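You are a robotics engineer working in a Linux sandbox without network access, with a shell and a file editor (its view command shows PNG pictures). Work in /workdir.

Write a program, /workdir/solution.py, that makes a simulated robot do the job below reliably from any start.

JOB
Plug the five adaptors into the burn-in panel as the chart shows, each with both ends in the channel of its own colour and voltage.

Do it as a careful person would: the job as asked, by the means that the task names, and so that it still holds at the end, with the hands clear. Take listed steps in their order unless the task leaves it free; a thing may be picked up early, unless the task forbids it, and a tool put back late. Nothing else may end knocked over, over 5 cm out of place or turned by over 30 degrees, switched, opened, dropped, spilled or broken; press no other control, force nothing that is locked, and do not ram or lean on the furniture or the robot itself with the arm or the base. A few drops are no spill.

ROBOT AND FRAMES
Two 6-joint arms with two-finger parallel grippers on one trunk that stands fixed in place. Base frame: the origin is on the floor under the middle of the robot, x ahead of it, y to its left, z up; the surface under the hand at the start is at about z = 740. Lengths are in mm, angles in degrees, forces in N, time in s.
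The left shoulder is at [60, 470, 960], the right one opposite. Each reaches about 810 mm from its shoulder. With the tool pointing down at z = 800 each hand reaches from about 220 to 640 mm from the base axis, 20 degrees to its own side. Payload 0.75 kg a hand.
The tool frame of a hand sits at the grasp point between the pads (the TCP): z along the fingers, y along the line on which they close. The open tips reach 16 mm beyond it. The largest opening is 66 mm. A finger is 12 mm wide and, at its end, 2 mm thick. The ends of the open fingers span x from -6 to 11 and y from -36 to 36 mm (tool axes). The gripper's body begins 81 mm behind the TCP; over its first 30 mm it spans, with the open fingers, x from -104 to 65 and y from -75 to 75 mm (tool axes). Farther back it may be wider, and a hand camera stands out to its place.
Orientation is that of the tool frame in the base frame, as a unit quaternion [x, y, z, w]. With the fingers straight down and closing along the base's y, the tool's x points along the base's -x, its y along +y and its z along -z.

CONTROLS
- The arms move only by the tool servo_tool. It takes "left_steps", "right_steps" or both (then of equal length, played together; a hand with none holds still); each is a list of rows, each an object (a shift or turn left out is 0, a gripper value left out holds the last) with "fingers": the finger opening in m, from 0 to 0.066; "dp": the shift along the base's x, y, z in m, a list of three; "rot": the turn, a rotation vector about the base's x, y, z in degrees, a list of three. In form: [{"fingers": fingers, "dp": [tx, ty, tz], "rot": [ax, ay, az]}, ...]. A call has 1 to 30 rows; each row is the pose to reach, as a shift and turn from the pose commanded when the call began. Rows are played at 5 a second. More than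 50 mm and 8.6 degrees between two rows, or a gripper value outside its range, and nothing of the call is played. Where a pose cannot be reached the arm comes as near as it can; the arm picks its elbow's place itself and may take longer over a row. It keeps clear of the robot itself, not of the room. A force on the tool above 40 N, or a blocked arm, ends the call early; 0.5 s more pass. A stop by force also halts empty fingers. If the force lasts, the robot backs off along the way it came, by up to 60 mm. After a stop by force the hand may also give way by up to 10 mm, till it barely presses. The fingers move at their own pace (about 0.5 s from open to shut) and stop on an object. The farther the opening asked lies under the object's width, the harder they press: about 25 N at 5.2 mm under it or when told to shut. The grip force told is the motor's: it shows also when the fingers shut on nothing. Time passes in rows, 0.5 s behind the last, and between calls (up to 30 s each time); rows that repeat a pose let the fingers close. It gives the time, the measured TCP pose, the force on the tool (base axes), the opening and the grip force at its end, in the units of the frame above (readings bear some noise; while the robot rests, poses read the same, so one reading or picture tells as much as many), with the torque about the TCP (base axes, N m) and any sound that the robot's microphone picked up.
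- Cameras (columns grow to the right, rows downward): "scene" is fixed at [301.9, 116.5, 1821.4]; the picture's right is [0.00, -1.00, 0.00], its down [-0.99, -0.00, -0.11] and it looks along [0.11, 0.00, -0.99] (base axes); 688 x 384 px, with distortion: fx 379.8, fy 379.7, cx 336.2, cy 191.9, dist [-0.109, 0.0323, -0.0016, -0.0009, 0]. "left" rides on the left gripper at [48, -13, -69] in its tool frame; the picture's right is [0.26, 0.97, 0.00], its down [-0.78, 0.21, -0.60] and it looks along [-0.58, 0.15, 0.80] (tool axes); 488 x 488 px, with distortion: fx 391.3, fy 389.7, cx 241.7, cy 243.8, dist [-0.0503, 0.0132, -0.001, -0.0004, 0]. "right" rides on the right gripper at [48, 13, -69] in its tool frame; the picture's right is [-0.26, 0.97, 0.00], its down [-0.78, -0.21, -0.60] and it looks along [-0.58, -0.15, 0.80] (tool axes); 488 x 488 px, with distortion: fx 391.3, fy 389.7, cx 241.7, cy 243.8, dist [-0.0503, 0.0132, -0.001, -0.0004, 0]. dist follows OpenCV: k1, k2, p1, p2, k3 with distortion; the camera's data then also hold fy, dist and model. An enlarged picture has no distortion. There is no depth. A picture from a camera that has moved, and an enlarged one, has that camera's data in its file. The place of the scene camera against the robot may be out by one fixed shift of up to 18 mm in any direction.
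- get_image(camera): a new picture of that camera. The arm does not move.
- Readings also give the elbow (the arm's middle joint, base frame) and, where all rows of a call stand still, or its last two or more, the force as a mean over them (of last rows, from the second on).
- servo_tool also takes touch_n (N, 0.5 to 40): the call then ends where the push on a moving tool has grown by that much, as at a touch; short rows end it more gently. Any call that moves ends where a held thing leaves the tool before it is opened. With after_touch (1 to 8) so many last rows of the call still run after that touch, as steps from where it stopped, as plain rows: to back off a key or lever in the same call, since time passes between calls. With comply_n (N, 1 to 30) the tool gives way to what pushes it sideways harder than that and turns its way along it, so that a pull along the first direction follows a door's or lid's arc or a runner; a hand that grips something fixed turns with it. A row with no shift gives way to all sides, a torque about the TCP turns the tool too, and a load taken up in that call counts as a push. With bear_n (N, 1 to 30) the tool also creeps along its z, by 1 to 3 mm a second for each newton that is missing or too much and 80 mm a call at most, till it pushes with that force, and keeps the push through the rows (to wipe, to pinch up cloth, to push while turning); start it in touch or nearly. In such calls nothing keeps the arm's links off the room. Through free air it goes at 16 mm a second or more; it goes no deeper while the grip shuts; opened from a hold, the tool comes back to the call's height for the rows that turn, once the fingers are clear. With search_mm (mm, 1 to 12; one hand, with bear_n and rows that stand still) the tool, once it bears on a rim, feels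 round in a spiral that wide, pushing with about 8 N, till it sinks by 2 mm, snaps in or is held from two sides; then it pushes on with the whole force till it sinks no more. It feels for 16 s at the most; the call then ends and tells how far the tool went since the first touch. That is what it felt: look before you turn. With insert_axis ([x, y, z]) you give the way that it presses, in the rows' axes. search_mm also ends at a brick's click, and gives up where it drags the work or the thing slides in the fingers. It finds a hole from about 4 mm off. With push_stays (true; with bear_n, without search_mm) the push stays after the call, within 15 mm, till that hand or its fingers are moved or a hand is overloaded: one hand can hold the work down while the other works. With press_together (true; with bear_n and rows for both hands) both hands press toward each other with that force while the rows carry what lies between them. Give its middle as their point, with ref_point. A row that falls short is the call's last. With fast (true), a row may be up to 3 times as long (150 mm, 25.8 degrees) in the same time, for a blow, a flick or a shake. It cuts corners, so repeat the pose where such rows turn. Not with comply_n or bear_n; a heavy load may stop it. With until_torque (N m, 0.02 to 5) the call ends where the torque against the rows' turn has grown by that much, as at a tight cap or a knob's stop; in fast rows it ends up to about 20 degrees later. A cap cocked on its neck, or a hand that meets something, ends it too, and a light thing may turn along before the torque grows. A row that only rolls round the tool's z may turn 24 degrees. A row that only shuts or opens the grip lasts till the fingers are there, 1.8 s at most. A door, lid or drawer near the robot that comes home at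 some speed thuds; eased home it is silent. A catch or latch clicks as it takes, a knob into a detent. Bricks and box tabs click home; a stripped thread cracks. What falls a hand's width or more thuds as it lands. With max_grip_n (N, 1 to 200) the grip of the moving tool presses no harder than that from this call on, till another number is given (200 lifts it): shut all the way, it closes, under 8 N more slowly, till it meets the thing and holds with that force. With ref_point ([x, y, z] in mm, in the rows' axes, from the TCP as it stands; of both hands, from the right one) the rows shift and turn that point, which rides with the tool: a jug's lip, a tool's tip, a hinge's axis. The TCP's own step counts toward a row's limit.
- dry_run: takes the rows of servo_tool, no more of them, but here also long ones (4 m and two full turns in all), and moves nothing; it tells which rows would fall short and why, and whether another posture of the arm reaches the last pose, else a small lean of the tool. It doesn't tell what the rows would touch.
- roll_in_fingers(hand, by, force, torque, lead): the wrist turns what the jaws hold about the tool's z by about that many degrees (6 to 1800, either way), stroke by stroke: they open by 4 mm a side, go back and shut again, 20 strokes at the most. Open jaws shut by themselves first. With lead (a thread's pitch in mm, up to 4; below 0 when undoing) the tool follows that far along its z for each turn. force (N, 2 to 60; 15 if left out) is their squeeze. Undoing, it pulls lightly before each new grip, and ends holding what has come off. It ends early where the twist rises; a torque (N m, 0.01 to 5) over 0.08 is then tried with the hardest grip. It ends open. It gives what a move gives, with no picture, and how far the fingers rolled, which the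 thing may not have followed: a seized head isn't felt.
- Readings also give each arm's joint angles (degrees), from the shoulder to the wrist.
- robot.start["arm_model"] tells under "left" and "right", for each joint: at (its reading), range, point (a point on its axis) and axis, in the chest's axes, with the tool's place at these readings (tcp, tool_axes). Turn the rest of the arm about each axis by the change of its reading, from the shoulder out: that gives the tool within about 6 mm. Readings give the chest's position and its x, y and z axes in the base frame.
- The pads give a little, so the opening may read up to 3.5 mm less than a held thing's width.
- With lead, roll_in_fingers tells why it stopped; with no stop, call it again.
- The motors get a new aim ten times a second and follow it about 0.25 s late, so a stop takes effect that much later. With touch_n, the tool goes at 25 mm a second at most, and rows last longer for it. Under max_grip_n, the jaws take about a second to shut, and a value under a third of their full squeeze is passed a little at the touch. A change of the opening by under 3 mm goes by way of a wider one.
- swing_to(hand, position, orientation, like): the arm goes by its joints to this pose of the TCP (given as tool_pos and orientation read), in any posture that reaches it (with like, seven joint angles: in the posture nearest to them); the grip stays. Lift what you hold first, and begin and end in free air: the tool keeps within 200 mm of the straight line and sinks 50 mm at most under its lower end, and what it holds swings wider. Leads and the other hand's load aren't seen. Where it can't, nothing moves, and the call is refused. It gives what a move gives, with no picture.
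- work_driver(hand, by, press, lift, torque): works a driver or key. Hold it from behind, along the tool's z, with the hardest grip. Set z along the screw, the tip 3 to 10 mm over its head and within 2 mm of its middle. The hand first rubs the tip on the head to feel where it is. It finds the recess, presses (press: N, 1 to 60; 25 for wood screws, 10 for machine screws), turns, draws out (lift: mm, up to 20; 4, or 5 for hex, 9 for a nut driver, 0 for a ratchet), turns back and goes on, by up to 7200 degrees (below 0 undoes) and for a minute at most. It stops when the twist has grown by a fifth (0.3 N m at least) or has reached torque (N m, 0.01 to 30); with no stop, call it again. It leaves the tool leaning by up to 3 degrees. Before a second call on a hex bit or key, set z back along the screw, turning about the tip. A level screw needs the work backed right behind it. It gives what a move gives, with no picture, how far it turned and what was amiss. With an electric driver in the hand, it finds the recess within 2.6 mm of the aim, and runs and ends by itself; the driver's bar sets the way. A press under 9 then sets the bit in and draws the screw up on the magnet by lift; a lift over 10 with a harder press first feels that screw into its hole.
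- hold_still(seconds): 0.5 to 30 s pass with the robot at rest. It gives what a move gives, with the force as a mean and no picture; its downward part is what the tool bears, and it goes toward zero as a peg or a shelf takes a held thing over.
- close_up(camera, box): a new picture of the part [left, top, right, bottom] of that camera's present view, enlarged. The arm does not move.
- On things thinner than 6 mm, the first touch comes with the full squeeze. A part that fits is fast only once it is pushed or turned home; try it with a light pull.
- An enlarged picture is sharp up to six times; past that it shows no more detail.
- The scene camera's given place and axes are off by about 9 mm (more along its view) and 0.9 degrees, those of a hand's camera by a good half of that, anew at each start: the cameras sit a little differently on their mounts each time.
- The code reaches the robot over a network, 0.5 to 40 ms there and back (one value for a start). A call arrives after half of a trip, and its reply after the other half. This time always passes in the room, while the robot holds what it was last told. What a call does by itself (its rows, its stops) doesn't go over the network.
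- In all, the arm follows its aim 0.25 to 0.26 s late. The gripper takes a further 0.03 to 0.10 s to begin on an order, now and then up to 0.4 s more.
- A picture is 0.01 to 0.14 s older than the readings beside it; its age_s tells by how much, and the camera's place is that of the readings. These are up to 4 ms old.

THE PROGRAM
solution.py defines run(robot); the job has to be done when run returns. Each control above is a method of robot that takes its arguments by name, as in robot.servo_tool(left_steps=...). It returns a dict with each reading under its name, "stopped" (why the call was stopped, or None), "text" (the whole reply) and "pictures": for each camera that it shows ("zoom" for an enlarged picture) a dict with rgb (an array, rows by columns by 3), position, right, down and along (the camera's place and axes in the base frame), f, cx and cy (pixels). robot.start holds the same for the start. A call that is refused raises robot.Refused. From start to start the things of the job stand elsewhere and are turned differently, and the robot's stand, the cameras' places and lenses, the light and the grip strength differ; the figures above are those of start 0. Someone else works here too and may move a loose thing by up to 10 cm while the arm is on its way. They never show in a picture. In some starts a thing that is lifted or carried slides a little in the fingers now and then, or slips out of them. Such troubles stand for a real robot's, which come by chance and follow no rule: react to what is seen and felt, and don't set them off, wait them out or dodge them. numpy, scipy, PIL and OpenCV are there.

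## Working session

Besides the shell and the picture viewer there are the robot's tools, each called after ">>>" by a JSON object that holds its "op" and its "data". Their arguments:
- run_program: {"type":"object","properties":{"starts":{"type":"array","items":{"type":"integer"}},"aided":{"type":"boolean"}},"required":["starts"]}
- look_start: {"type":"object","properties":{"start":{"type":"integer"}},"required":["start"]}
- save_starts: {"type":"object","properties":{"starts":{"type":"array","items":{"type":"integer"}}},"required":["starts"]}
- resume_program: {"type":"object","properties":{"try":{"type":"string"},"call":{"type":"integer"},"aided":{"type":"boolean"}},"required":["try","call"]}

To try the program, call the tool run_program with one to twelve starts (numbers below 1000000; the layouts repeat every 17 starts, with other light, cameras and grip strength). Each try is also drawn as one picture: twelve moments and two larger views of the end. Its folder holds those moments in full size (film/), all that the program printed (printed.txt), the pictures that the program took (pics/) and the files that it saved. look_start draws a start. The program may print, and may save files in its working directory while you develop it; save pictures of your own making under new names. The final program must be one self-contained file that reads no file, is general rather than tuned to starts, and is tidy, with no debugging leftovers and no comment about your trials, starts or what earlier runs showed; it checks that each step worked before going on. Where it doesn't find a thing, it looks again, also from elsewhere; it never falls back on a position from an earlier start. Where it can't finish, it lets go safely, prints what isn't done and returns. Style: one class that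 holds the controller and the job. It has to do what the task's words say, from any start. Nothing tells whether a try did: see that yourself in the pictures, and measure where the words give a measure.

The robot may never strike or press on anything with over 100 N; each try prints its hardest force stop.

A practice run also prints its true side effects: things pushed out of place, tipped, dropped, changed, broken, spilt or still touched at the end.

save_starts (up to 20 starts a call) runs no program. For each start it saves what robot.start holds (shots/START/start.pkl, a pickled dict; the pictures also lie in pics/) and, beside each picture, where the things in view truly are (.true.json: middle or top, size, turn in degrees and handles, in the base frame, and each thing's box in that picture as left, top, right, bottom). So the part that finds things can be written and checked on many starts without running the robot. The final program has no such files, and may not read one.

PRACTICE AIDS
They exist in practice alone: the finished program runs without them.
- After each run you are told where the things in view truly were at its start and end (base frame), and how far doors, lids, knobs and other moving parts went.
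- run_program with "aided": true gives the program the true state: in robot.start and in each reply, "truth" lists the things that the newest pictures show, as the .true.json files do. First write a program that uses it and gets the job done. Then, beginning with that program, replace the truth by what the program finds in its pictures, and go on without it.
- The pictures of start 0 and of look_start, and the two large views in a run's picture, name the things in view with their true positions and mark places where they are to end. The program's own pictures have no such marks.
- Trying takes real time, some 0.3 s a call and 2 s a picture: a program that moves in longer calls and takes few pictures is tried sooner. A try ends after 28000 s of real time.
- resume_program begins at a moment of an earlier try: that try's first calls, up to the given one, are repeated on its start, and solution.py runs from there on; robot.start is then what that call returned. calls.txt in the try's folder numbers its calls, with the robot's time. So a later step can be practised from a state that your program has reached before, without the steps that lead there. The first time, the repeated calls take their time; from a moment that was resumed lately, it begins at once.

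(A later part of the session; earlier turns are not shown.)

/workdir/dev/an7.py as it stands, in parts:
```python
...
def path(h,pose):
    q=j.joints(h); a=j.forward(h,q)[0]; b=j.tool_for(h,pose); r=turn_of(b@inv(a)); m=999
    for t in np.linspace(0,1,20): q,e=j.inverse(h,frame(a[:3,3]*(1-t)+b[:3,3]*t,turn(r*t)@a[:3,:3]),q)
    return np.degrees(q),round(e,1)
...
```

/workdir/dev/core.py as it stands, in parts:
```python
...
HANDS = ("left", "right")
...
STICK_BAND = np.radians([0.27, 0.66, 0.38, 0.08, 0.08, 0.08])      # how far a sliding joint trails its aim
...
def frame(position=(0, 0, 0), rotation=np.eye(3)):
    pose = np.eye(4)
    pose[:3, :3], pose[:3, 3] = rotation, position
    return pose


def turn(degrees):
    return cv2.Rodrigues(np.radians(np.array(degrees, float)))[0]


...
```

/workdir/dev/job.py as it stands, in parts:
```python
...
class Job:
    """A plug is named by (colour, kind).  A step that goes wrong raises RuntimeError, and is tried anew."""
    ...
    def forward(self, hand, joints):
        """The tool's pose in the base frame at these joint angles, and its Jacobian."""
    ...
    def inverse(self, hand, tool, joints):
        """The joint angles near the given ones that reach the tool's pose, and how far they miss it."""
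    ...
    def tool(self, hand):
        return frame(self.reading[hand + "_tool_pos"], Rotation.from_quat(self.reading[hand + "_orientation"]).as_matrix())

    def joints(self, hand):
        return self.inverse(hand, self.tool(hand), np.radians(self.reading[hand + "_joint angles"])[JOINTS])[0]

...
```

View /workdir/runs/012_start0/film.png

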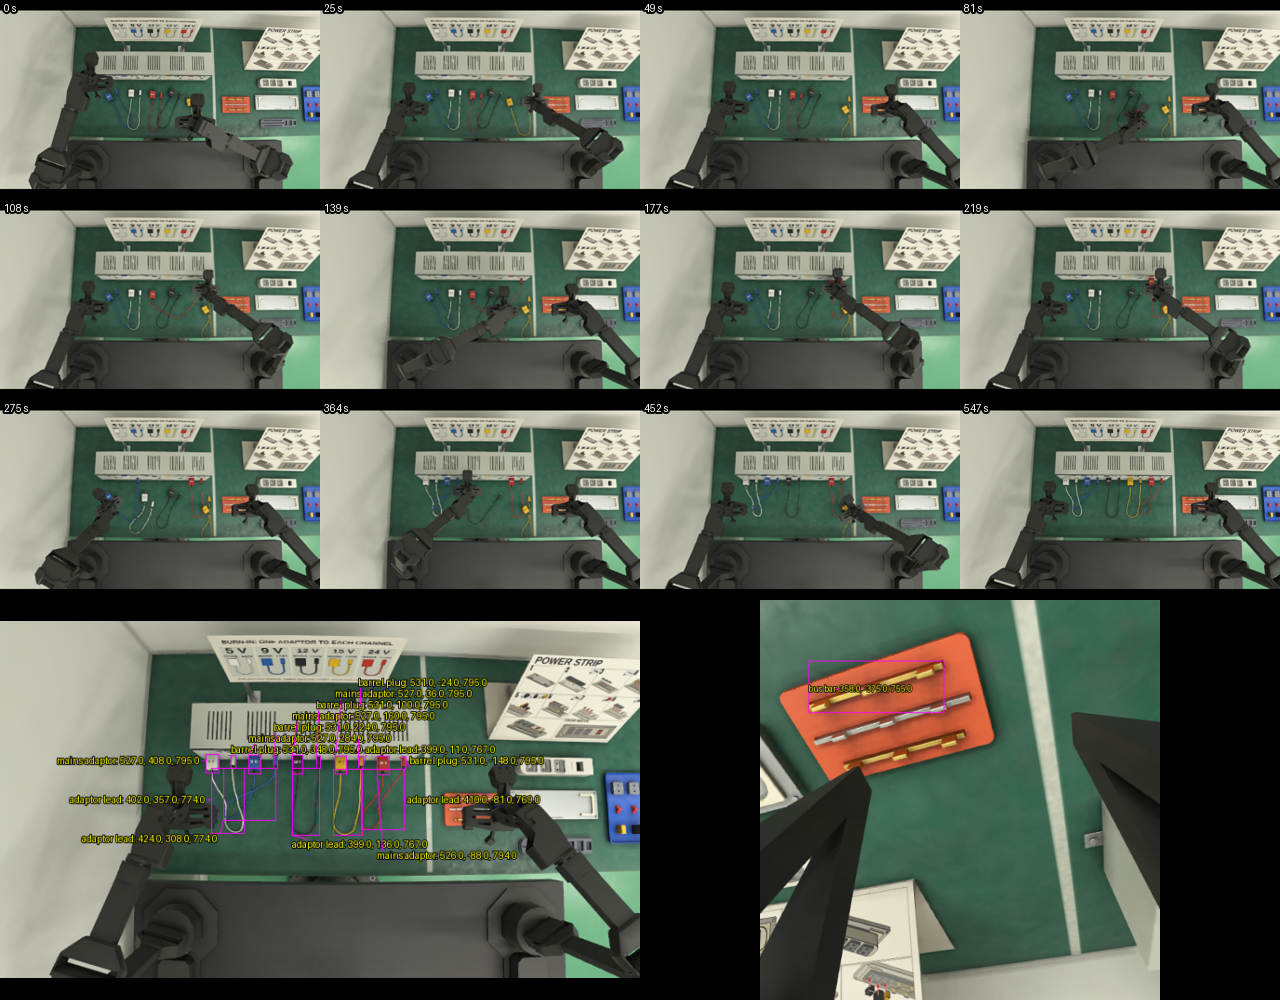

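```bash
cd /workdir/runs/012_start0; grep -v ' \. \|MISS' trace.txt | cut -c1-170 | awk '$1>296' | grep -v 'found fit' | head -150; cat /workdir/dev/an3.py
```

```text
  299   confirm left blue mains
  299     look 62 l 98 0.99  [-56.4 152.9 108.5] d [ 2.2  0.1 -1.1] [ 0.3 -1.  -0.1]
  299    measure_gap -> -0.6 fit x [ 0.6 -0.  -0.1  1.  -1.1  0.3] n 75 share 0.96 shown 1.00 (1 154 55 y0)
  299  clear_lane white
  299  plug_in white mains
  299   pick_up left white mains 21
  301    look 63 l 157 0.99  [-152.1   55.7   70.1] d [-3.7 -0.6 -0.7] [-0.5  0.7 -0.3]
  302    look 64 l 85 1.0  [-122.    56.2   28.3] d [-0.4 -0.2 -0.9] [ 0.   0.2 -0.1]
  305    grip 31.0 [-19.3   0.   -4.3]
  305   insert left
  308     look 65 l 41 1.0  [-55.1 279.2  92.3] d [4.7 4.3 3.3] [ 1.7 -1.3  1.4]
  308    measure_hold -> fit x [ 1.3 -0.1  0.   0.1 -0.9 -0.3] n 46 share 0.53 shown 0.69 (-35 279 98 y1)
  310     look 66 l 42 0.88  [-46.2 278.4  40.2] d [-0.5  0.1  0.6] [ 0.  -0.1  0.2]
  310    measure_hold -> fit x [ 1.3 -0.1  0.   0.1 -1.  -0.4] n 71 share 0.82 shown 0.70 (-26 278 44 y-0)
  315    find_way_in -> False
  321    find_way_in -> True
  324    press_home -> True
  327   confirm left white mains
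  327     look 67 l 62 0.94  [-46.4 279.  109.6] d [ 2.8  1.1 -1.7] [ 0.   0.  -0.6]
  327    measure_gap -> -0.3 fit x [ 0.3 -0.1 -0.1 -0.3  0.3  0.1] n 48 share 0.59 shown 1.00 (0 278 54 y0)
  327  plug_in white load
  327   pick_up left white load 24
  330    look 68 l 217 0.97  [-193.1    5.3   61. ] d [-9.1 -6.7 -1.7] [-1.8  2.  -0.8]
  332    look 69 l 121 1.0  [-151.6   28.5   24.3] d [6.8 6.9 2.2] [ 1.  -4.3  1.8]
  335    grip 11.6 [-12.4   0.   -3.7]
  335   insert left
  339     look 70 l 26 0.93  [-45.1 211.1  85.7] d [ 0.7 -3.   0.9] [-2.5  0.8 -1. ]
  339    measure_hold -> fit x [-2.4 -0.1 -3.3  0.  -1.   0. ] n 4 share 0.12 shown 0.52 (-35 211 86 y-1)
  340     look 71 l 17 1.0 UNANCHORED [-27.1 216.4  44.7] d [0. 0. 0.] [-0. -0.  0.]
  340    measure_hold -> fit x [ 0.3  0.1  0.6  0.   0.3 -0. ] n 7 share 0.32 shown 0.36 (-14 216 49 y-0)
  345    find_way_in -> True
  352    press_home -> True
  355   confirm left white load
  355     look 72 l 54 1.0  [-42.8 217.4 109.4] d [ 0.1 -0.3 -1. ] [-0.5 -0.6 -0.5]
  355    measure_gap -> -0.8 fit x [ 0.8 -0.  -0.  -0.   0.2  0. ] n 20 share 0.48 shown 1.00 (1 218 55 y0)
  355  clear_lane black
  355  plug_in black mains
  355   pick_up left black mains 24
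  358    look 73 l 169 1.0  [-124.8  -88.4   61.7] d [-5.3 -2.4  1.1] [-0.1  0.3  0. ]
  359    look 74 l 86 1.0  [-90.6 -98.   28.7] d [ 0.1 -0.5 -2.2] [ 0.1 -0.1  0.4]
  361    grip 31.2 [-22.2   0.   -4. ]
  361   insert left
  364     look 75 l 44 0.98  [-59.4  29.3  80.5] d [1.4 0.2 0.1] [-0.6  0.7 -0.7]
  364    measure_hold -> fit x [ 0.9  0.1 -0.8 -0.  -2.2 -0.4] n 77 share 0.91 shown 0.70 (-36 29 84 y-1)
  365     look 76 l 57 1.0  [-46.2  29.6  50.6] d [ 0.1  0.7 -0.1] [-0.3  0.2 -0.4]
  365    measure_hold -> fit x [ 0.2  0.  -0.3  0.1 -0.3 -0. ] n 77 share 0.91 shown 0.71 (-23 30 53 y-0)
  370    find_way_in -> False
  377    find_way_in -> False
  383    find_way_in -> False
  389    find_way_in -> True
  395    press_home -> True
  398   confirm left black mains
  398     look 77 l 82 0.99  [-53.2  26.5 110.9] d [ 0.6 -0.3 -0. ] [ 0.3 -0.4  0.3]
  398    measure_gap -> -0.9 fit x [ 0.9  0.1 -0.2  1.6 -1.2  0.6] n 72 share 0.92 shown 1.00 (1 30 55 y1)
  398  plug_in black load
  398   pick_up left black load 24
  400    look 78 l 97 1.0  [-133.6 -130.4   67.1] d [-2.   0.8  1.9] [ 0.4 -1.1  0.6]
  401    look 79 l 48 1.0  [-109.6 -140.2   22.8] d [0.1 0.4 0.6] [-0.2  0.1 -0.4]
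  403    grip 11.7 [-13.3   0.   -2.6]
  403   insert left
  406     look 80 l 63 0.98  [-47.2 -29.9  85.7] d [-0.1 -1.3 -2.9] [-1.   0.9 -0.4]
  406    measure_hold -> fit x [-0.4  0.3  0.6  0.   0.9 -0.2] n 16 share 0.67 shown 0.39 (-34 -30 89 y-1)
  408     look 81 l 20 1.0 UNANCHORED [-29.7 -31.9  44.1] d [0. 0. 0.] [ 0. -0.  0.]
  408    measure_hold -> fit x [ 0.8  0.2 -1.   0.   1.5 -0.2] n 16 share 0.67 shown 0.40 (-16 -31 46 y-0)
  414    find_way_in -> False
  420    find_way_in -> False
  426    find_way_in -> False
  431    find_way_in -> True
  436    press_home -> True
  438   confirm left black load
  438     look 82 l 83 1.0  [-49.3 -32.7 104.6] d [ 1.8 -0.8 -1. ] [ 0.1 -0.1  0.3]
  438    measure_gap -> -0.3 fit x [ 3.3  0.1 -0.1  0.4 -0.3  0.8] n 24 share 0.60 shown 1.00 (0 -30 55 y1)
  438  clear_lane yellow
  438  plug_in yellow mains
  438   survey [np.float64(-132.8223226291405)]
  440    look 83 l 191 1.0  [-198.2 -132.7  170. ] d [ 1.4  1.2 -1.9] [ 0.1 -0.2  0.2]
  440   yell(-103 -335 6 y4) yelm(-163 -297 12 y31)
  440   free_spot -> (-89 -133 12 y0)
  440   pick_up right yellow mains 15
  445    look 84 r 126 1.0  [-208.3 -327.9   67.3] d [-1.3 -2.7  0.3] [-1.   0.5  0.3]
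  446    look 85 r 79 0.99  [-190.1 -312.4   31.5] d [-1.4 -0.1 -0.7] [0.  0.5 0.4]
  452    grip 32.2 [-20.4   0.   -5.4]
  452   lay_down right (-89 -133 12 y0)
  456     look 86 r 29 1.0  [ -91.2 -145.1   27.7] d [3.  1.8 1.3] [ 0.3 -1.3 -1.1]
  456    measure_hold -> fit x [ 0.4 -0.5  0.4 -0.  -0.3 -0.1] n 83 share 0.90 shown 0.75 (-71 -147 34 y-3)
  460    look 87 r 144 0.99  [-158.2 -115.7   62.3] d [ 0.6 -0.8 -3.1] [-0.1 -0.6 -0.1]
  460  plug_in yellow mains
  460   pick_up left yellow mains 24
  466    look 88 l 132 0.98  [-123.7 -121.7   58.4] d [-3.2 -0.3  4.4] [ 0.4 -1.   0.3]
  468    look 89 l 59 0.98  [-100.  -135.    30.8] d [ 0.9 -0.1 -0.7] [ 0.  -0.3  0. ]
  471    grip 31.3 [-21.8   0.   -3.6]
  471   insert left
  474     look 90 l 45 0.98  [-56.4 -99.8  92.4] d [ 0.3 -0.4 -0.6] [-1.   1.3 -0.7]
  474    measure_hold -> fit x [ 2.6  0.1 -0.4  0.5 -3.9 -1.3] n 52 share 0.62 shown 0.71 (-32 -101 97 y-2)
  475     look 91 l 52 1.0  [-51.3 -91.3  37.1] d [-0.9 -1.2  0.7] [-0.2  1.5  0.9]
  475    measure_hold -> fit x [-0.6 -0.3  1.2 -0.4 -2.6 -0.8] n 71 share 0.87 shown 0.67 (-27 -91 41 y0)
  482    find_way_in -> True
  487    press_home -> True
  490   confirm left yellow mains
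  490     look 92 l 64 0.98  [-51.8 -99.4 106.1] d [ 4.   1.8 -2.2] [ 0.2 -1.7 -0.7]
  490    measure_gap -> -0.6 fit x [ 0.6 -0.3 -0.1  0.6 -1.2  1. ] n 72 share 0.91 shown 1.00 (1 -94 55 y1)
  490  plug_in yellow load
  490   pick_up right yellow load 27
  495    look 93 r 33 1.0  [-162.8 -335.    58.4] d [-3.1  4.2  2.7] [0.3 1.  0.4]
  497    look 94 r 0 0.0 UNANCHORED [-125.9 -324.6   24.5] d [0. 0. 0.] [-0.  0.  0.]
  499    grip 11.0 [-13.5   0.   -1.8]
  499   insert right
  503     look 95 r 29 0.94  [ -51.4 -155.3   74. ] d [ 0.4 -3.9  1.1] [-0.2 -0.6  0. ]
  503    measure_hold -> fit x [-0.3 -0.1  1.  -0.   0.7  0.4] n 22 share 0.76 shown 0.51 (-38 -155 76 y1)
  504     look 96 r 29 1.0  [ -25.2 -155.8   49.5] d [-0.2  1.3 -1.3] [-0.4 -0.3 -0.2]
  504    measure_hold -> fit x [ 0.2 -0.  -0.  -0.  -1.   0.1] n 18 share 0.64 shown 0.49 (-12 -156 53 y-1)
  511    find_way_in -> True
  516    press_home -> True
  519   confirm right yellow load
  519     look 97 r 58 0.98  [ -51.6 -152.4  103.1] d [ 1.7 -0.  -0.8] [0.3 0.1 0.1]
  519    measure_gap -> -1.0 fit x [ 1.   0.  -0.2 -0.7  0.4 -0.3] n 33 share 0.87 shown 1.00 (1 -154 54 y-0)
  519  check red load
  520   confirm right red load
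  520     look 98 r 34 0.94  [ -50.5 -277.4  115.8] d [1.1 2.2 0.6] [-0.4  0.9 -0. ]
  520    measure_gap -> 1.8 fit x [ 1.2  0.9 -0.1 -0.1  0.4 -1.2] n 29 share 0.76 shown 1.00 (-2 -277 54 y-1)
  523    grip 11.5 [-14.   0.  -3.]
  528    press_home -> True
  532     look 99 r 36 0.97  [ -55.8 -268.3  111.1] d [-2.  -3.9  1.3] [ 0.1 -0.6  0.1]
  532    measure_gap -> -0.6 fit x [ 0.6 -0.3 -0.  -0.2  0.3 -0.3] n 27 share 0.75 shown 1.00 (1 -278 54 y-0)
  532  check red mains
  533   confirm right red mains
  533     look 100 r 65 0.98  [ -62.1 -217.8  105.2] d [ 1.   0.2 -1.2] [0.1 0.3 0.1]
  533    measure_gap -> -0.3 fit x [ 0.3  0.1 -0.6 -0.  -1.6 -0.2] n 71 share 0.96 shown 1.00 (0 -218 55 y-0)
  533  check yellow load
  534   confirm right yellow load
  534     look 101 r 71 0.99  [ -57.7 -152.9  105.4] d [-1.4  0.6  0. ] [ 0.3 -0.3 -0.2]
  534    measure_gap -> -1.0 fit x [ 1.  -0.  -0.2 -0.6  0.4 -0.4] n 32 share 0.89 shown 1.00 (1 -154 54 y-0)
  534  check yellow mains
  539   confirm left yellow mains
  540     look 102 l 78 0.99  [-62.  -93.8 103.7] d [-3.5 -1.  -1.1] [ 0.2  0.4 -0.2]
  540    measure_gap -> -1.0 fit x [ 1.  -0.2 -0.2 -0.1 -0.8  0.8] n 72 share 0.96 shown 1.00 (1 -94 55 y1)
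  540  check black load
  541   confirm left black load
  541     look 103 l 50 1.0  [-46.9 -26.5 116.4] d [0.8 0.5 3. ] [-0.3 -0.3  0.1]
  541    measure_gap -> -0.6 fit x [ 0.6 -0.3 -0.1  0.4 -0.2  0.2] n 23 share 0.57 shown 1.00 (1 -30 55 y0)
  541  check black mains
  542   confirm left black mains
  542     look 104 l 71 0.99  [-61.8  25.8 111. ] d [ 1.  -1.8  0.6] [-0.1 -0.1 -0.1]
  542    measure_gap -> -1.1 fit x [ 1.1  0.1 -0.3  1.3 -0.9  0.7] n 71 share 0.96 shown 1.00 (1 30 55 y1)
  542  check blue load
  543   confirm left blue load
  543     look 105 l 65 1.0  [-53.2  93.9 109.8] d [-0.2  1.5 -0.1] [ 0.3 -0.3  0.1]
  543    measure_gap -> -0.6 fit x [ 0.6  0.1 -0.1  0.3 -0.1  0.1] n 34 share 0.89 shown 1.00 (1 94 55 y0)
  543  check blue mains
  544   confirm left blue mains
exec(open('core.py').read()); exec(open('exp1b.py').read())
import glob,sys
np.set_printoptions(suppress=True,precision=2,linewidth=220)
def load(pre):
    d=sorted(glob.glob('../runs/'+pre+'*'))[-1]
    start,rec=pickle.load(open(d+'/rec.pkl','rb'))
    j=Job(SimpleNamespace(start=start)); cmd={h:j.tool(h) for h in HANDS}; out=[]
    for h,rows,o,r,tag in rec:
        j.reading.update(r); last=rows[-1]
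        cmd[h]=frame(cmd[h][:3,3]+1000*np.array(last.get('dp',[0,0,0])),turn(last.get('rot',[0,0,0]))@cmd[h][:3,:3])
        if r['stopped']: cmd[h]=j.tool(h)
        q=j.joints(h); qc=j.inverse(h,cmd[h],q)[0]; J=j.forward(h,q)[1]
        tau=-J.T@np.r_[np.array(r[h+'_contact_force'])/1000,r[h+'_torque']]
        out.append(SimpleNamespace(tag=tag,q=np.degrees(q),qc=np.degrees(qc),tau=tau,p=j.tool(h)[:3,3],pc=cmd[h][:3,3],F=np.array(r[h+'_contact_force']),t=r['time'],J=J,r=r))
    return j,out
if __name__=='__main__':
    j,out=load(sys.argv[1]); o0=out[0]
    for o in out[:int(sys.argv[2])]: print('%-9s'%o.tag,o.pc-o0.pc,o.p-o0.pc,'dq',o.q-o0.q,'lag',o.qc-o.q,'tau',o.tau)
```

```bash
cd /workdir/runs/012_start0; awk '$1>=96 && $1<=218' trace.txt | grep ' \. \|find_way\|press_home' | cut -c1-120
```

```text
   98     . None [-4.5  1.7 -3.7] [5.7, 5.3, -2.8]
   99     . None [-5.   1.2 -1.5] [4.8, 4.2, -3.2]
  100     . None [-2.9 -0.3 -0.6] [-4.2, -3.3, 1.6]
  101     . 0 [ 0.4  1.  -0.1] [-4.8, -4.2, -0.4]
  102     . 2 [4.5 0.8 3. ] [-7.2, -3.2, 1.7]
  102    find_way_in -> True
  103     . 10 [5.2 2.7 1.9] [-20.3, -9.4, 3.2]
  104     . 14 [5.3 3.2 1.8] [-26.0, -12.5, 2.3]
  104     . 18 [5.5 3.1 1.7] [-26.3, -11.4, -1.4]
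  105     . 21 [5.7 3.2 1.8] [-28.1, -12.3, -1.6]
  107     . 1 [5.1 3.4 2.1] [-3.7, -1.2, -2.4]
  107    press_home -> False
  108     . -8 [-16.3   6.5  -5.6] [5.0, 4.2, -3.3]
  109     . None [-5.4 -0.1 -1.4] [3.8, 3.3, -3.1]
  110     . None [-3.4  0.5 -0.5] [-3.9, -3.6, -0.2]
  110     . 0 [0.3 0.6 1.7] [-5.3, -3.7, 0.1]
  111     . 2 [4.6 0.3 3.1] [-5.8, -3.3, 1.2]
  111    find_way_in -> True
  112     . 10 [5.4 3.3 2.1] [-18.9, -9.7, 2.4]
  112    press_home -> False
  114     . -8 [-16.2   5.5  -4.9] [4.3, 3.6, -3.1]
  115     . None [-4.7 -0.   1.7] [0.8, -0.1, -3.2]
  116     . None [-1.7  0.5  3.7] [-4.8, -4.0, 0.8]
  116     . 0 [0.3 1.6 3.8] [-6.1, -3.6, 1.4]
  117     . 2 [4.8 0.6 6. ] [-6.1, -4.3, 1.0]
  117    find_way_in -> True
  118     . 10 [5.2 2.  5.6] [-23.0, -11.0, 3.3]
  119     . 14 [5.5 2.5 5.4] [-23.9, -9.4, 3.4]
  120     . 18 [5.5 2.6 5.3] [-25.0, -8.4, 0.9]
  121     . 21 [6.5 3.6 5.7] [-20.1, -4.7, 0.1]
  121    press_home -> False
  123     . -8 [-16.3   5.3  -2.2] [4.3, 5.2, -3.2]
  124     . None [-4.3 -0.9 -0.8] [-5.1, -3.8, 1.0]
  125     . None [-1.  -0.  -1.2] [-5.2, -3.6, 1.3]
  125     . 0 [ 0.8  0.6 -0.7] [-5.9, -3.9, 0.6]
  126     . 2 [ 6.3 -0.3  1. ] [-6.0, -5.2, 0.6]
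  126    find_way_in -> True
  127     . 10 [11.2 -0.6 -0.3] [-15.1, -8.6, -1.6]
  128     . 14 [13.8 -0.6  0.3] [-14.9, -6.6, -6.0]
  129     . 18 [14.6 -0.8  0.6] [-12.0, -5.6, -7.8]
  129     . 21 [15.3 -0.7  0.9] [-12.1, -3.2, -8.4]
  130     . 23 [15.5 -0.6  0.9] [-15.2, -2.8, -8.9]
  132     . 1 [15.2 -0.7  1.1] [-0.5, -0.3, -2.4]
  132    press_home -> True
  168     . None [-6.3 -0.5 -8.6] [-1.2, -0.2, -4.0]
  169     . None [-4.8  0.7 -1. ] [6.1, 6.5, -3.3]
  170     . None [-2.2  2.5  2.7] [-2.0, -1.9, -1.9]
  171     . 0 [-0.6  3.1  1.6] [-6.6, -5.2, 0.5]
  172     . 2 [-0.5  3.3  1.5] [-8.4, -3.7, 1.0]
  172     . 5 [-0.3  3.5  1.1] [-4.1, 0.3, 2.3]
  173     . 8 [-0.3  3.6  1. ] [-13.7, -6.4, 0.9]
  173    find_way_in -> False
  174     . 0 [-5.4  1.4  0.1] [7.1, 5.7, -3.8]
  175     . None [-2.1  0.1  0.5] [-2.6, -2.2, 0.8]
  176     . 0 [-0.9  1.6  1.8] [-6.4, -6.4, 1.5]
  177     . 2 [-0.8  1.8  1.6] [-9.9, -6.4, 1.2]
  177     . 5 [-0.7  1.9  1.5] [-6.8, -2.5, 2.3]
  178     . 8 [-0.3  2.1  1.3] [-14.9, -6.9, 2.4]
  178    find_way_in -> False
  180     . 0 [-3.6  0.9  1.2] [7.4, 6.1, -4.0]
  180     . None [-0.5  2.   4.5] [-2.8, -2.3, -1.8]
  181     . 0 [-0.7  3.6  3.4] [-7.8, -6.0, 1.0]
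  182     . 2 [-0.6  3.7  3.3] [-3.5, 0.7, 1.5]
  183     . 5 [-0.5  3.7  3.2] [-7.1, -0.9, 1.3]
  183     . 8 [-0.5  3.7  3.1] [-11.4, -4.7, 1.2]
  183    find_way_in -> False
  185     . 0 [-4.   3.8  1.7] [5.3, 4.7, -3.8]
  186     . None [-4.4  1.5 -2.5] [4.8, 5.9, -3.8]
  186     . None [-1.2 -1.  -0.8] [-5.5, -6.6, 0.7]
  187     . 0 [-0.   0.4 -1.1] [-2.9, -2.5, 2.4]
  188     . 2 [ 0.   0.6 -1.2] [-11.8, -8.1, 3.1]
  188     . 5 [ 0.2  0.5 -1.2] [-16.8, -10.1, 3.5]
  189     . 8 [ 0.2  0.5 -1.3] [-12.7, -6.3, 5.4]
  189    find_way_in -> False
  190     . 0 [-4.8 -1.4 -3.3] [6.3, 6.5, -2.9]
  193     . None [-5.  -1.   0.3] [-5.1, -5.4, 0.8]
  194     . None [-3.2  1.4  0.2] [-6.0, -6.1, 1.2]
  195     . 0 [ 0.8  1.3 -0. ] [-5.9, -4.8, 1.4]
  196     . 2 [ 0.7  2.3 -0.3] [-8.5, -6.0, 1.0]
  196     . 5 [ 0.9  2.6 -0.5] [-5.6, 0.1, 1.3]
  197     . 8 [ 0.8  2.6 -0.5] [-12.5, -6.8, -2.2]
  197    find_way_in -> False
  199     . 0 [-5.7  2.2 -2.7] [5.5, 5.9, -4.0]
  199     . None [-7.6  2.1 -3.3] [0.9, 0.9, -3.6]
  200     . None [-4.6  4.3 -0.4] [3.4, 3.3, -3.0]
  201     . None [-5.7  2.5 -1.6] [5.6, 5.9, -3.8]
  201     . None [-5.9  2.3 -1.2] [-0.3, 1.1, -2.7]
  202     . None [-2.9  2.4  1.6] [-5.2, -4.4, 1.3]
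  203     . 0 [0.4 2.7 1.2] [-6.2, -5.3, 0.1]
  204     . 2 [0.7 4.2 0.4] [-8.2, -6.1, 1.8]
  204     . 5 [0.9 4.5 0.1] [-13.6, -9.3, 2.3]
  205     . 8 [ 0.9  4.7 -0.1] [-17.6, -9.9, 1.9]
  205    find_way_in -> False
  206     . 0 [-4.   4.8 -1.9] [5.3, 5.7, -3.2]
  207     . None [-5.5 -0.1 -2.3] [5.3, 6.3, -3.0]
  208     . None [-5.  -0.5 -2.2] [3.5, 4.9, -4.1]
  208     . None [-5.1 -0.5 -2.2] [3.5, 4.3, -2.6]
  209     . None [-5.1 -0.5 -2. ] [3.6, 3.9, -2.9]
  210     . None [-2.5 -1.4 -1.5] [-4.8, -4.3, 1.0]
  211     . 0 [0.6 0.2 1.5] [-5.6, -5.7, -0.4]
  211     . 2 [ 4.2 -0.5 -0.3] [-8.0, -6.8, 0.3]
  212     . 5 [ 6.2 -0.7 -0.1] [-10.6, -6.4, -1.5]
  212    find_way_in -> True
  213     . 10 [11.3 -0.7 -0.3] [-16.8, -9.7, 0.1]
  214     . 14 [16.  -0.4 -0.6] [-17.9, -9.1, -0.6]
  215     . 18 [17.2 -0.4 -0.5] [-29.5, -16.9, 2.7]
  217     . 1 [16.9 -0.5 -0.1] [-7.6, -5.6, 0.5]
  217    press_home -> True
```

```bash
cd /workdir/dev; cat > an8.py <<'E'
exec(open('core.py').read()); exec(open('job.py').read())
import glob,sys,pickle
np.set_printoptions(suppress=True,precision=2,linewidth=220)
def load(d):
    start,rec=pickle.load(open(d+'/rec.pkl','rb'))
    j=Job(SimpleNamespace(start=start)); cmd={h:j.tool(h) for h in HANDS}; out=[]; qs={h:j.joints(h) for h in HANDS}; qcs=dict(qs)
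    for h,rows,o,r,tag in rec:
        j.reading.update(r); c0=cmd[h]; path=[qcs[h]]
        for last in rows:
            cmd[h]=frame(c0[:3,3]+1000*np.array(last.get('dp',[0,0,0])),turn(last.get('rot',[0,0,0]))@c0[:3,:3])
            path.append(j.inverse(h,cmd[h],path[-1])[0])
        if r['stopped']: cmd[h]=j.tool(h)
        q=j.joints(h); qc=j.inverse(h,cmd[h],q)[0]; J=j.forward(h,q)[1]
        out.append(SimpleNamespace(h=h,tag=tag,q=np.degrees(q),q0=np.degrees(qs[h]),qc=np.degrees(qc),path=np.degrees(path),p=j.tool(h)[:3,3],pc=cmd[h][:3,3],F=np.array(r[h+'_contact_force']),t=r['time'],J=J,r=r,rows=rows))
        qs[h]=q; qcs[h]=qc
    return out
if __name__=='__main__':
    out=load(glob.glob('../runs/'+sys.argv[1]+'*')[0])
    for o in out[int(sys.argv[2]):int(sys.argv[3])]: print('%4.0f %-9.9s'%(o.t,o.tag),o.h[0],len(o.rows),'q',o.q[:3].round(),'dq',(o.q-o.q0)[:3],'last',(o.path[-1]-o.path[-2])[:3],'lag',o.qc-o.q)
E
python an8.py 012_start0 0 60
```

```text
   3 survey    r 8 q [ 30.  -1. 112.] dq [-32.34 -32.13  66.02] last [-5.48 -1.34  4.25] lag [ 0.06  0.44  0.13 -0.75 -0.53  0.14]
   5 survey    l 5 q [ 28.  -5. 121.] dq [ 11.05 -12.37  40.03] last [ 2.74 -1.09  6.69] lag [ 0.15  0.44  0.32 -0.26 -0.9   0.2 ]
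   7 survey    l 5 q [49. 15. 98.] dq [ 21.34  20.01 -23.  ] last [ 3.21  4.69 -6.36] lag [-0.1   1.04 -1.35  0.34  0.42 -0.16]
   9 survey    l 7 q [ 14.  -7. 119.] dq [-35.18 -22.03  21.14] last [-6.39 -1.68  0.84] lag [-0.29  0.47 -0.26  0.01  0.15 -0.57]
  12 survey    r 8 q [58. 36. 62.] dq [ 28.15  37.37 -49.64] last [  2.28   6.65 -10.8 ] lag [ 0.15  1.29 -1.98 -0.54  0.75  0.41]
  14 survey    r 5 q [47. 12. 99.] dq [-11.82 -24.55  37.19] last [-2.88 -4.4   5.9 ] lag [ 0.32 -0.02 -0.06 -0.49 -0.39  0.62]
  15 survey    r 1 q [ 47.  10. 103.] dq [-0.04 -1.62  3.33] last [-0.15 -1.31  3.05] lag [ 0.21  0.28 -0.34 -0.8  -0.06  0.68]
  18 pick_up   r 6 q [ 49.  24. 108.] dq [ 2.68 13.68  5.9 ] last [0.13 2.13 0.64] lag [ 0.8   1.68 -1.04 -1.58  0.36  1.85]
  19 pick_up   r 2 q [ 47.  32. 104.] dq [-1.83  7.69 -4.82] last [-1.17  4.01 -3.51] lag [ 0.21  1.98 -2.91 -1.62  1.13  2.12]
  20 pick_up   r 1 q [ 47.  36. 101.] dq [-0.5   4.69 -2.98] last [-0.65  4.77 -2.95] lag [ 0.06  2.05 -2.88 -1.87  1.01  2.14]
  21 close_on  r 2 q [ 47.  36. 100.] dq [-0.02  0.18 -0.3 ] last [0. 0. 0.] lag [ 0.08  1.87 -2.58 -1.45  1.01  1.6 ]
  24 lay_down  r 12 q [ 41.  27. 109.] dq [-5.48 -9.29  8.95] last [-0.09  2.57  0.45] lag [ 0.04  1.79 -1.4  -1.01  0.83  1.22]
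  25 lay_down  r 3 q [ 41.  32. 110.] dq [-0.34  5.01  0.28] last [-0.11  2.22 -0.22] lag [ 0.05  3.22 -1.91 -0.6   0.58  1.08]
  27 lay_down  r 2 q [ 41.  32. 110.] dq [-0.02 -0.06 -0.  ] last [0. 0. 0.] lag [ 0.07  3.29 -1.9  -0.73  0.87  1.06]
  28 lay_down  r 3 q [ 45.  22. 115.] dq [  3.84 -10.28   5.44] last [ 1.43 -3.67  2.04] lag [ 0.31  0.48 -1.09 -0.25  0.68  0.42]
  31 pick_up   r 7 q [52. 31. 91.] dq [  7.08   9.67 -24.19] last [0.27 2.6  0.55] lag [ 0.61  1.57 -1.81 -0.77  0.19  0.78]
  32 pick_up   r 2 q [50. 38. 88.] dq [-1.67  6.58 -3.26] last [-0.95  3.2  -1.88] lag [ 0.36  1.29 -2.   -1.08  0.4   1.13]
  33 pick_up   r 1 q [50. 41. 86.] dq [ 0.    3.21 -1.22] last [-0.34  3.43 -1.56] lag [ 0.01  1.51 -2.34 -0.99  0.66  0.84]
  34 close_on  r 2 q [50. 41. 86.] dq [-0.1   0.07 -0.16] last [0. 0. 0.] lag [ 0.11  1.44 -2.17 -1.15  0.66  1.17]
  37 lay_down  r 14 q [ 44.  21. 115.] dq [ -6.57 -20.12  29.09] last [-0.09  2.49  0.65] lag [ 0.52  1.5  -0.49 -2.83 -0.9   3.15]
  39 lay_down  r 3 q [ 45.  27. 117.] dq [1.09 5.42 1.88] last [0.39 2.44 0.41] lag [ 0.59  3.01 -0.58 -3.96  0.3   4.36]
  39 lay_down  r 1 q [ 45.  27. 117.] dq [-0.01  0.02  0.  ] last [-1.01 -0.31  0.28] lag [-0.4   2.69 -0.31 -3.48  1.23  3.7 ]
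  40 lay_down  r 2 q [ 45.  27. 118.] dq [-0.03  0.41  0.46] last [0. 0. 0.] lag [-0.37  2.28 -0.77 -3.3   1.27  3.53]
  42 lay_down  r 3 q [ 46.  15. 122.] dq [  0.89 -12.03   4.74] last [ 0.61 -4.19  2.01] lag [ 0.88  0.25 -0.22 -2.6  -0.3   2.94]
  44 survey    r 7 q [ 32.  -1. 113.] dq [-13.95 -16.41  -9.3 ] last [-2.68 -1.25 -2.11] lag [ 0.11  0.69 -1.13 -0.67 -0.12  0.73]
  45 survey    l 3 q [ 27.  -3. 120.] dq [13.42  4.3   0.78] last [ 4.52  2.11 -0.19] lag [ 0.29  1.23 -0.16 -0.27 -0.46  0.24]
  47 survey    l 5 q [49. 15. 97.] dq [ 21.87  17.51 -22.54] last [ 3.35  4.16 -6.25] lag [-0.2   1.12 -1.91  0.46  0.63 -0.27]
  49 survey    l 7 q [ 14.  -6. 118.] dq [-35.12 -21.46  21.03] last [-6.4  -1.65  0.95] lag [-0.46  0.1   0.07  0.1   0.07 -0.68]
  51 survey    r 8 q [59. 36. 64.] dq [ 27.28  36.94 -48.76] last [  2.23   6.44 -10.36] lag [ 0.3   1.46 -2.79 -0.45  1.59  0.45]
  54 survey    r 5 q [47. 12. 99.] dq [-11.74 -23.75  34.54] last [-2.98 -4.33  5.6 ] lag [-0.08 -0.14 -0.06 -0.23  0.01 -0.28]
  55 survey    r 3 q [ 33.  11. 102.] dq [-14.04  -1.16   2.78] last [-4.49  0.23  0.18] lag [ 0.6   0.44 -0.52 -0.85 -0.42  0.64]
  57 survey    r 5 q [49. 31. 72.] dq [ 15.67  20.04 -29.81] last [ 2.51  5.02 -8.12] lag [ 0.32  1.21 -1.81 -0.79  0.61  0.54]
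  60 survey    r 6 q [ 30.  -1. 111.] dq [-18.41 -31.6   39.36] last [-4.16 -4.65  4.73] lag [ 0.52  0.44  0.24 -0.68 -0.58  0.65]
  62 survey    l 10 q [51. 39. 59.] dq [ 37.1   45.16 -59.5 ] last [  2.09   7.07 -11.81] lag [-0.08  1.08 -2.41  0.33  1.17 -0.08]
  65 survey    l 6 q [34. 13. 97.] dq [-16.87 -25.5   38.71] last [-3.48 -3.46  4.57] lag [-0.01 -0.36 -0.12  0.21 -0.28 -0.01]
  67 survey    l 5 q [  8.   1. 115.] dq [-25.61 -12.48  17.73] last [-5.84 -1.28  1.92] lag [ 0.15  0.37 -0.45 -0.3   0.11 -0.01]
  70 survey    l 12 q [60. 43. 52.] dq [ 51.25  42.23 -63.53] last [  2.38   7.35 -13.06] lag [-0.24  0.7  -1.98  0.94  0.68 -0.22]
  72 pick_up   l 5 q [54. 31. 93.] dq [ -6.09 -12.24  41.8 ] last [-0.27  2.49  1.68] lag [-0.34  0.96 -0.79  0.66  0.06 -0.55]
  74 pick_up   l 2 q [51. 41. 88.] dq [-2.18 10.73 -5.02] last [-1.06  5.57 -3.7 ] lag [-0.34  1.13 -2.37  0.91  0.58 -0.82]
  74 pick_up   l 1 q [51. 44. 86.] dq [-0.58  2.92 -2.69] last [-0.89  2.96 -2.82] lag [-0.65  1.18 -2.5   1.41  0.6  -1.27]
  76 close_on  l 2 q [51. 44. 85.] dq [-0.26  0.1  -0.23] last [0. 0. 0.] lag [-0.4   1.08 -2.27  1.15  0.77 -0.95]
  79 lay_down  l 15 q [63. 41. 83.] dq [12.62 -3.19 -2.23] last [0.09 2.05 0.2 ] lag [ 0.3   0.51 -1.    1.02  0.71 -0.81]
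  80 lay_down  l 3 q [64. 45. 85.] dq [0.29 3.54 1.53] last [0.09 1.92 0.22] lag [ 0.27  2.35 -1.25  1.45  0.76 -1.07]
  81 lay_down  l 2 q [64. 45. 84.] dq [ 0.52  0.24 -0.33] last [0. 0. 0.] lag [-0.24  2.12 -0.92  1.71  1.18 -1.11]
  83 lay_down  l 4 q [66. 34. 95.] dq [  2.45 -10.52  10.51] last [ 1.11 -3.7   3.21] lag [ 0.05 -0.66 -0.99  1.07  0.72 -0.71]
  86 pick_up   l 14 q [ 13.  -6. 119.] dq [-53.17 -40.95  23.69] last [-6.06 -0.38 -1.3 ] lag [-0.22  0.12 -0.54 -0.04 -0.14 -0.14]
  89 pick_up   r 11 q [72. 50. 62.] dq [ 41.12  50.98 -48.94] last [0.27 3.16 0.99] lag [-0.22  1.59 -3.28  0.72  1.05 -0.66]
  90 pick_up   r 2 q [67. 52. 63.] dq [-4.06  2.07  0.95] last [-2.06  1.14  0.62] lag [-0.28  1.54 -2.51  1.11  1.3  -1.12]
  91 pick_up   r 1 q [67. 54. 64.] dq [-0.66  1.98  0.46] last [-0.9   2.06  0.68] lag [-0.52  1.62 -2.29  0.78  1.17 -0.78]
  92 pick_up   r 1 q [67. 54. 64.] dq [-0.05  0.2   0.14] last [-0.02  0.07  0.03] lag [-0.48  1.48 -2.4   0.91  1.37 -0.76]
  93 close_on  r 2 q [67. 54. 64.] dq [-0.02 -0.01  0.06] last [0. 0. 0.] lag [-0.46  1.49 -2.46  0.92  1.42 -0.77]
  96 insert    r 15 q [42. 34. 85.] dq [-24.98 -20.73  21.64] last [-1.43  2.34 -2.33] lag [ 0.18  1.45 -2.43 -0.73  0.97  0.65]
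  98 insert    r 3 q [41. 41. 83.] dq [-0.9   7.06 -2.98] last [-0.65  1.3  -1.64] lag [ 0.02  1.42 -2.52 -0.9   1.09  1.01]
  98 find_way_ r 1 q [41. 38. 86.] dq [ 0.01 -2.16  3.74] last [-0.09 -3.85  4.86] lag [-0.08 -0.26 -1.39 -0.86  1.02  1.09]
  99 find_way_ r 1 q [41. 38. 87.] dq [-0.01 -0.41  0.33] last [ 0.   -0.33  0.24] lag [-0.07 -0.18 -1.48 -0.65  1.05  1.  ]
 100 find_way_ r 1 q [41. 38. 86.] dq [-0.32 -0.04 -0.12] last [-0.24  1.59 -1.42] lag [ 0.01  1.44 -2.77 -0.63  1.49  0.71]
 101 find_way_ r 1 q [40. 38. 86.] dq [-0.13  0.37 -0.74] last [-0.21  0.32 -0.66] lag [-0.07  1.39 -2.7  -0.44  1.64  0.58]
 102 find_way_ r 1 q [40. 38. 85.] dq [-0.28  0.1  -0.81] last [-0.35  0.17 -0.65] lag [-0.14  1.45 -2.54 -0.66  1.2   0.49]
 103 press_hom r 3 q [40. 39. 84.] dq [ 0.03  0.66 -1.33] last [-0.39  0.1  -0.83] lag [-1.37  1.03 -3.62 -1.69  0.05  0.53]
 104 press_hom r 2 q [40. 39. 83.] dq [ 0.01  0.13 -0.26] last [-0.24 -0.02 -0.27] lag [-1.86  0.85 -3.89 -2.22 -0.72  0.48]
```

```bash
cd /workdir/dev; cat > an9.py <<'E'
import sys; sys.argv=sys.argv+['x']
exec(open('an8.py').read().split("if __name__")[0])
from scipy.optimize import least_squares
BAND=np.degrees(STICK_BAND)
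for d in sorted(glob.glob('../runs/'+sys.argv[1]+'*')):
  out=load(d)
  for h in HANDS:
    O=[o for o in out if o.h==h]; n=next((i for i,o in enumerate(O) if o.r['stopped']),len(O)); O=O[:n]
    s=np.zeros(6); R=[]
    for o in O:
        for a,b in zip(o.path,o.path[1:]): s=np.clip(s+(b-a)/BAND,-1,1)
        if o.tag in('survey','pick_up','insert','confirm','check','plug_in','') and len(o.rows)>1:
            T=o.J; R.append((o.qc-o.q,s.copy(),T,Rotation.from_quat(o.r[h+'_orientation']).as_matrix()[:,2],o.q))
    lag=np.array([r[0] for r in R]); S=np.array([r[1] for r in R]); Ji=np.array([np.degrees(inv(r[2])) for r in R])
    G=np.array([r[2][2] for r in R])/100; W=np.array([np.cross(r[2][3:].T,r[3])[:,2] for r in R]); Q=np.array([r[4] for r in R])
    def model(x):
        return Ji@(x[:6]*[1,1,1,.01,.01,.01])+x[6:12]*S+x[12:18]*(G+x[18]*W)+x[19:25]*S*abs(G+x[18]*W)
    f=least_squares(lambda x:np.r_[(model(x)-lag).ravel(),x[:6]*.02,x[19:25]*.3,x[12:18]*.1],np.r_[np.zeros(18),-1,np.zeros(6)],loss='soft_l1',f_scale=.3); x=f.x
    e=model(x)-lag; ec=np.array([r[2][:3]@np.radians(v) for r,v in zip(R,e)])
    print(d[-8:],h,len(R),'off',x[:6],'\n   band',x[6:12],'grav',x[12:18],round(x[18],2),'bandg',x[19:25],'\n   rms',e.std(0),ec.std(0),abs(ec).max(0))
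E
python an9.py 012
```

```text
2_start0 left 20 off [ 1.71 -0.34 -6.58  0.72  1.5   0.05] 
   band [ 0.17 -0.18 -1.97  0.15  0.36  0.33] grav [-0.    0.22  0.13  0.01 -1.01  0.  ] -0.34 bandg [-0.    0.19  0.92 -0.05 -0.11  0.  ] 
   rms [0.17 0.15 0.27 0.13 0.24 0.25] [0.88 0.97 1.01] [2.14 2.31 2.19]
2_start0 right 45 off [ -0.61  -2.97 -11.72  -3.14   1.26  -0.54] 
   band [ 0.16 -0.73  0.06  0.52  0.35  0.3 ] grav [ 0.    0.23  0.44 -0.33  0.12  0.  ] -0.39 bandg [ 0.    0.29  0.16 -1.   -0.72 -0.  ] 
   rms [0.29 0.4  0.48 0.39 0.36 0.48] [2.87 1.85 4.39] [ 8.69  5.16 15.83]
2_start3 left 82 off [ 1.11 -0.15 -4.71  0.71  1.11  0.15] 
   band [ 0.25 -0.03  0.05  0.13  0.22  0.29] grav [-0.    0.25  0.16 -0.2  -0.09  0.  ] -0.49 bandg [-0.    0.17  0.15 -0.01 -0.3  -0.  ] 
   rms [0.22 0.24 0.37 0.29 0.26 0.31] [2.52 1.18 3.  ] [10.6   4.84 13.01]
2_start3 right 45 off [  2.73   1.45 -10.47  -1.85   0.4   -0.83] 
   band [0.15 0.46 0.59 0.18 0.23 0.33] grav [-0.    0.23  0.05 -0.04 -0.02 -0.08] 3.12 bandg [ 0.    0.05 -0.01 -0.02 -0.18 -0.  ] 
   rms [0.2  0.24 0.39 0.5  0.23 0.62] [1.71 1.61 2.86] [ 5.68  4.51 11.26]
```

```bash
cd /workdir/dev; cat > an10.py <<'E'
import sys
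exec(open('an8.py').read().split("if __name__")[0])
out=load(glob.glob('../runs/'+sys.argv[1]+'*')[0])
np.set_printoptions(precision=1)
for o in out:
    if float(sys.argv[2])<=o.t<=float(sys.argv[3]): print('%5.1f %-9.9s'%(o.t,o.tag),o.h[0],len(o.rows),'cmd',o.pc,'p',o.p,'F',o.F,'w',o.r[o.h+'_gripper_width'],'q',o.q.round(),o.r['stopped'] or '',o.r['text'].split('sound')[1][:60] if 'sound' in o.r['text'] else '')
E
python an10.py 012_start0 228 237; python an10.py 012_start0 444 457; python - <<'E'
import pickle
s,rec=pickle.load(open('/workdir/runs/012_start0/rec.pkl','rb'))
print(rec[5][3]['text'][:900]); print(rec[5][3].keys())
ks=set()
for r in rec: ks|=set(r[3].keys())
print(ks)
E
```

```text
228.8 close_on  l 2 cmd [468.2 219.7 757.9] p [463.1 221.7 758.7] F [-3.6  2.3  1.7] w 11.5 q [ 38.  35. 106. -37.  26.  66.]  
231.9 lay_down  l 13 cmd [400.1 133.8 793.8] p [400.7 138.1 796.7] F [ 1.3 -0.1  1.3] w 11.5 q [ 52.  31. 103. -35.  37.  78.]  
233.1 lay_down  l 3 cmd [390.7 146.2 740.7] p [394.4 145.6 759.5] F [-7.8  8.1 23.7] w 11.6 q [ 53.  36. 104. -40.  35.  83.]  
233.8 lay_down  l 1 cmd [398.1 143.7 742.5] p [395.  145.1 758.7] F [-12.1  11.1  25.5] w 11.6 q [ 53.  36. 103. -40.  35.  83.]  
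234.6 lay_down  l 2 cmd [396.  145.2 759. ] p [396.  145.2 759. ] F [0.4 1.1 1. ] w 17.8 q [ 53.  36. 103. -40.  34.  84.] stopped in row 1 (left hand): the force on the tool passed its limit at 40 N (the readings are from after the stop); the commanded pose is now the measured one 
235.5 recover   l 2 cmd [365.1 144.3 824. ] p [367.8 145.5 820.4] F [ 2.5 -4.6 -2.1] w 17.6 q [ 56.  26. 107. -35.  41.  80.]  
237.0 survey    l 5 cmd [352.2 202.3 931.9] p [350.6 201.6 925. ] F [-0.6  0.2 -2.7] w 65.7 q [ 45.  11. 103.  -6.  65.  46.]  
444.8 pick_up   r 7 cmd [ 331.  -197.7  817.7] p [ 330.9 -199.8  824. ] F [1.7 0.4 1.8] w 66.1 q [ 46.  14. 122.  -4.  31.  17.]  
445.8 pick_up   r 2 cmd [ 357.9 -181.4  786.3] p [ 350.  -184.4  788.8] F [-3.2 -2.4  1.4] w 47.8 q [ 46.  22. 119.  -6.  25.  19.]  
446.6 pick_up   r 1 cmd [ 366.4 -177.9  762.6] p [ 358.1 -180.3  764.9] F [-2.8 -2.1  2.4] w 47.8 q [ 45.  27. 117.  -7.  21.  20.]  
452.3 close_on  r 2 cmd [ 366.4 -177.9  762.6] p [ 360.9 -181.1  764. ] F [-2.2 -3.2  2. ] w 32.2 q [ 45.  27. 117.  -7.  21.  20.]  
456.3 lay_down  r 17 cmd [430.8   1.9 785.8] p [445.  -17.4 783.6] F [-1.8 -9.2  1.8] w 31.9 q [ 54.  56.  55. -15.  61.  61.]  
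time: 13.7
left_tool_pos: [346.7, 402.8, 952.8]
left_orientation: [0.011, 1.0, 0.01, -0.014]
left_contact_force: [4.5, -1.5, -0.7]
left_torque: [0.0, -0.06, 0.07]
left_gripper_width: 65.8
left_finger_force: 0.0
left_joint angles: [13.6, -6.9, 0.0, 119.0, -0.7, 69.8, 12.7]
left_elbow: [80.8, 468.8, 1265.5]
right_tool_pos: [344.5, -172.2, 934.4]
right_orientation: [-0.02, 0.999, 0.018, 0.026]
right_contact_force: [3.9, 4.0, 0.2]
right_torque: [-0.02, 0.03, -0.04]
right_gripper_width: 66.2
right_finger_force: 0.1
right_joint angles: [46.6, 11.8, 0.0, 99.2, -0.7, 65.4, 44.6]
right_elbow: [142.8, -381.7, 1240.8]
right joints allow a turn about the tool's z of: [130.0, -220.0]
chest position: [-0.1, 0.0, 959.9]
chest axes: [[1.0, 0.0, 0.0], [0.0, 1.0, 0.0], [0.0, 0.0, 1.0]]
dict_keys(['stopped', 'text', 'time', 'left_tool_pos', 'left_orientation', 'left_contact_force', 'left_torque', 'left_gripper_width', 'left_finger_force', 'left_joint angles', 'left_elbow', 'right_tool_pos', 'right_orientation', 'right_contact_force', 'right_torque', 'right_gripper_width', 'right_finger_force', 'right_joint angles', 'right_elbow', 'chest position', 'chest axes', "right joints allow a turn about the tool's z of", "left joints allow a turn about the tool's z of"])
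{'right_mean force', 'time', 'left_orientation', 'left_finger_force', 'left_gripper_width', 'chest position', 'left_mean force', 'right_finger_force', 'left_tool_pos', "left joints allow a turn about the tool's z of", 'left_elbow', 'chest axes', 'left_torque', 'stopped', 'heard', 'left_contact_force', 'right_tool_pos', 'stops so far', 'text', 'right_gripper_width', 'right_joint angles', "right joints allow a turn about the tool's z of", 'stopped in row 1 (left hand)', 'right_contact_force', 'right_orientation', 'left_joint angles', 'right_torque', 'right_elbow'}
```

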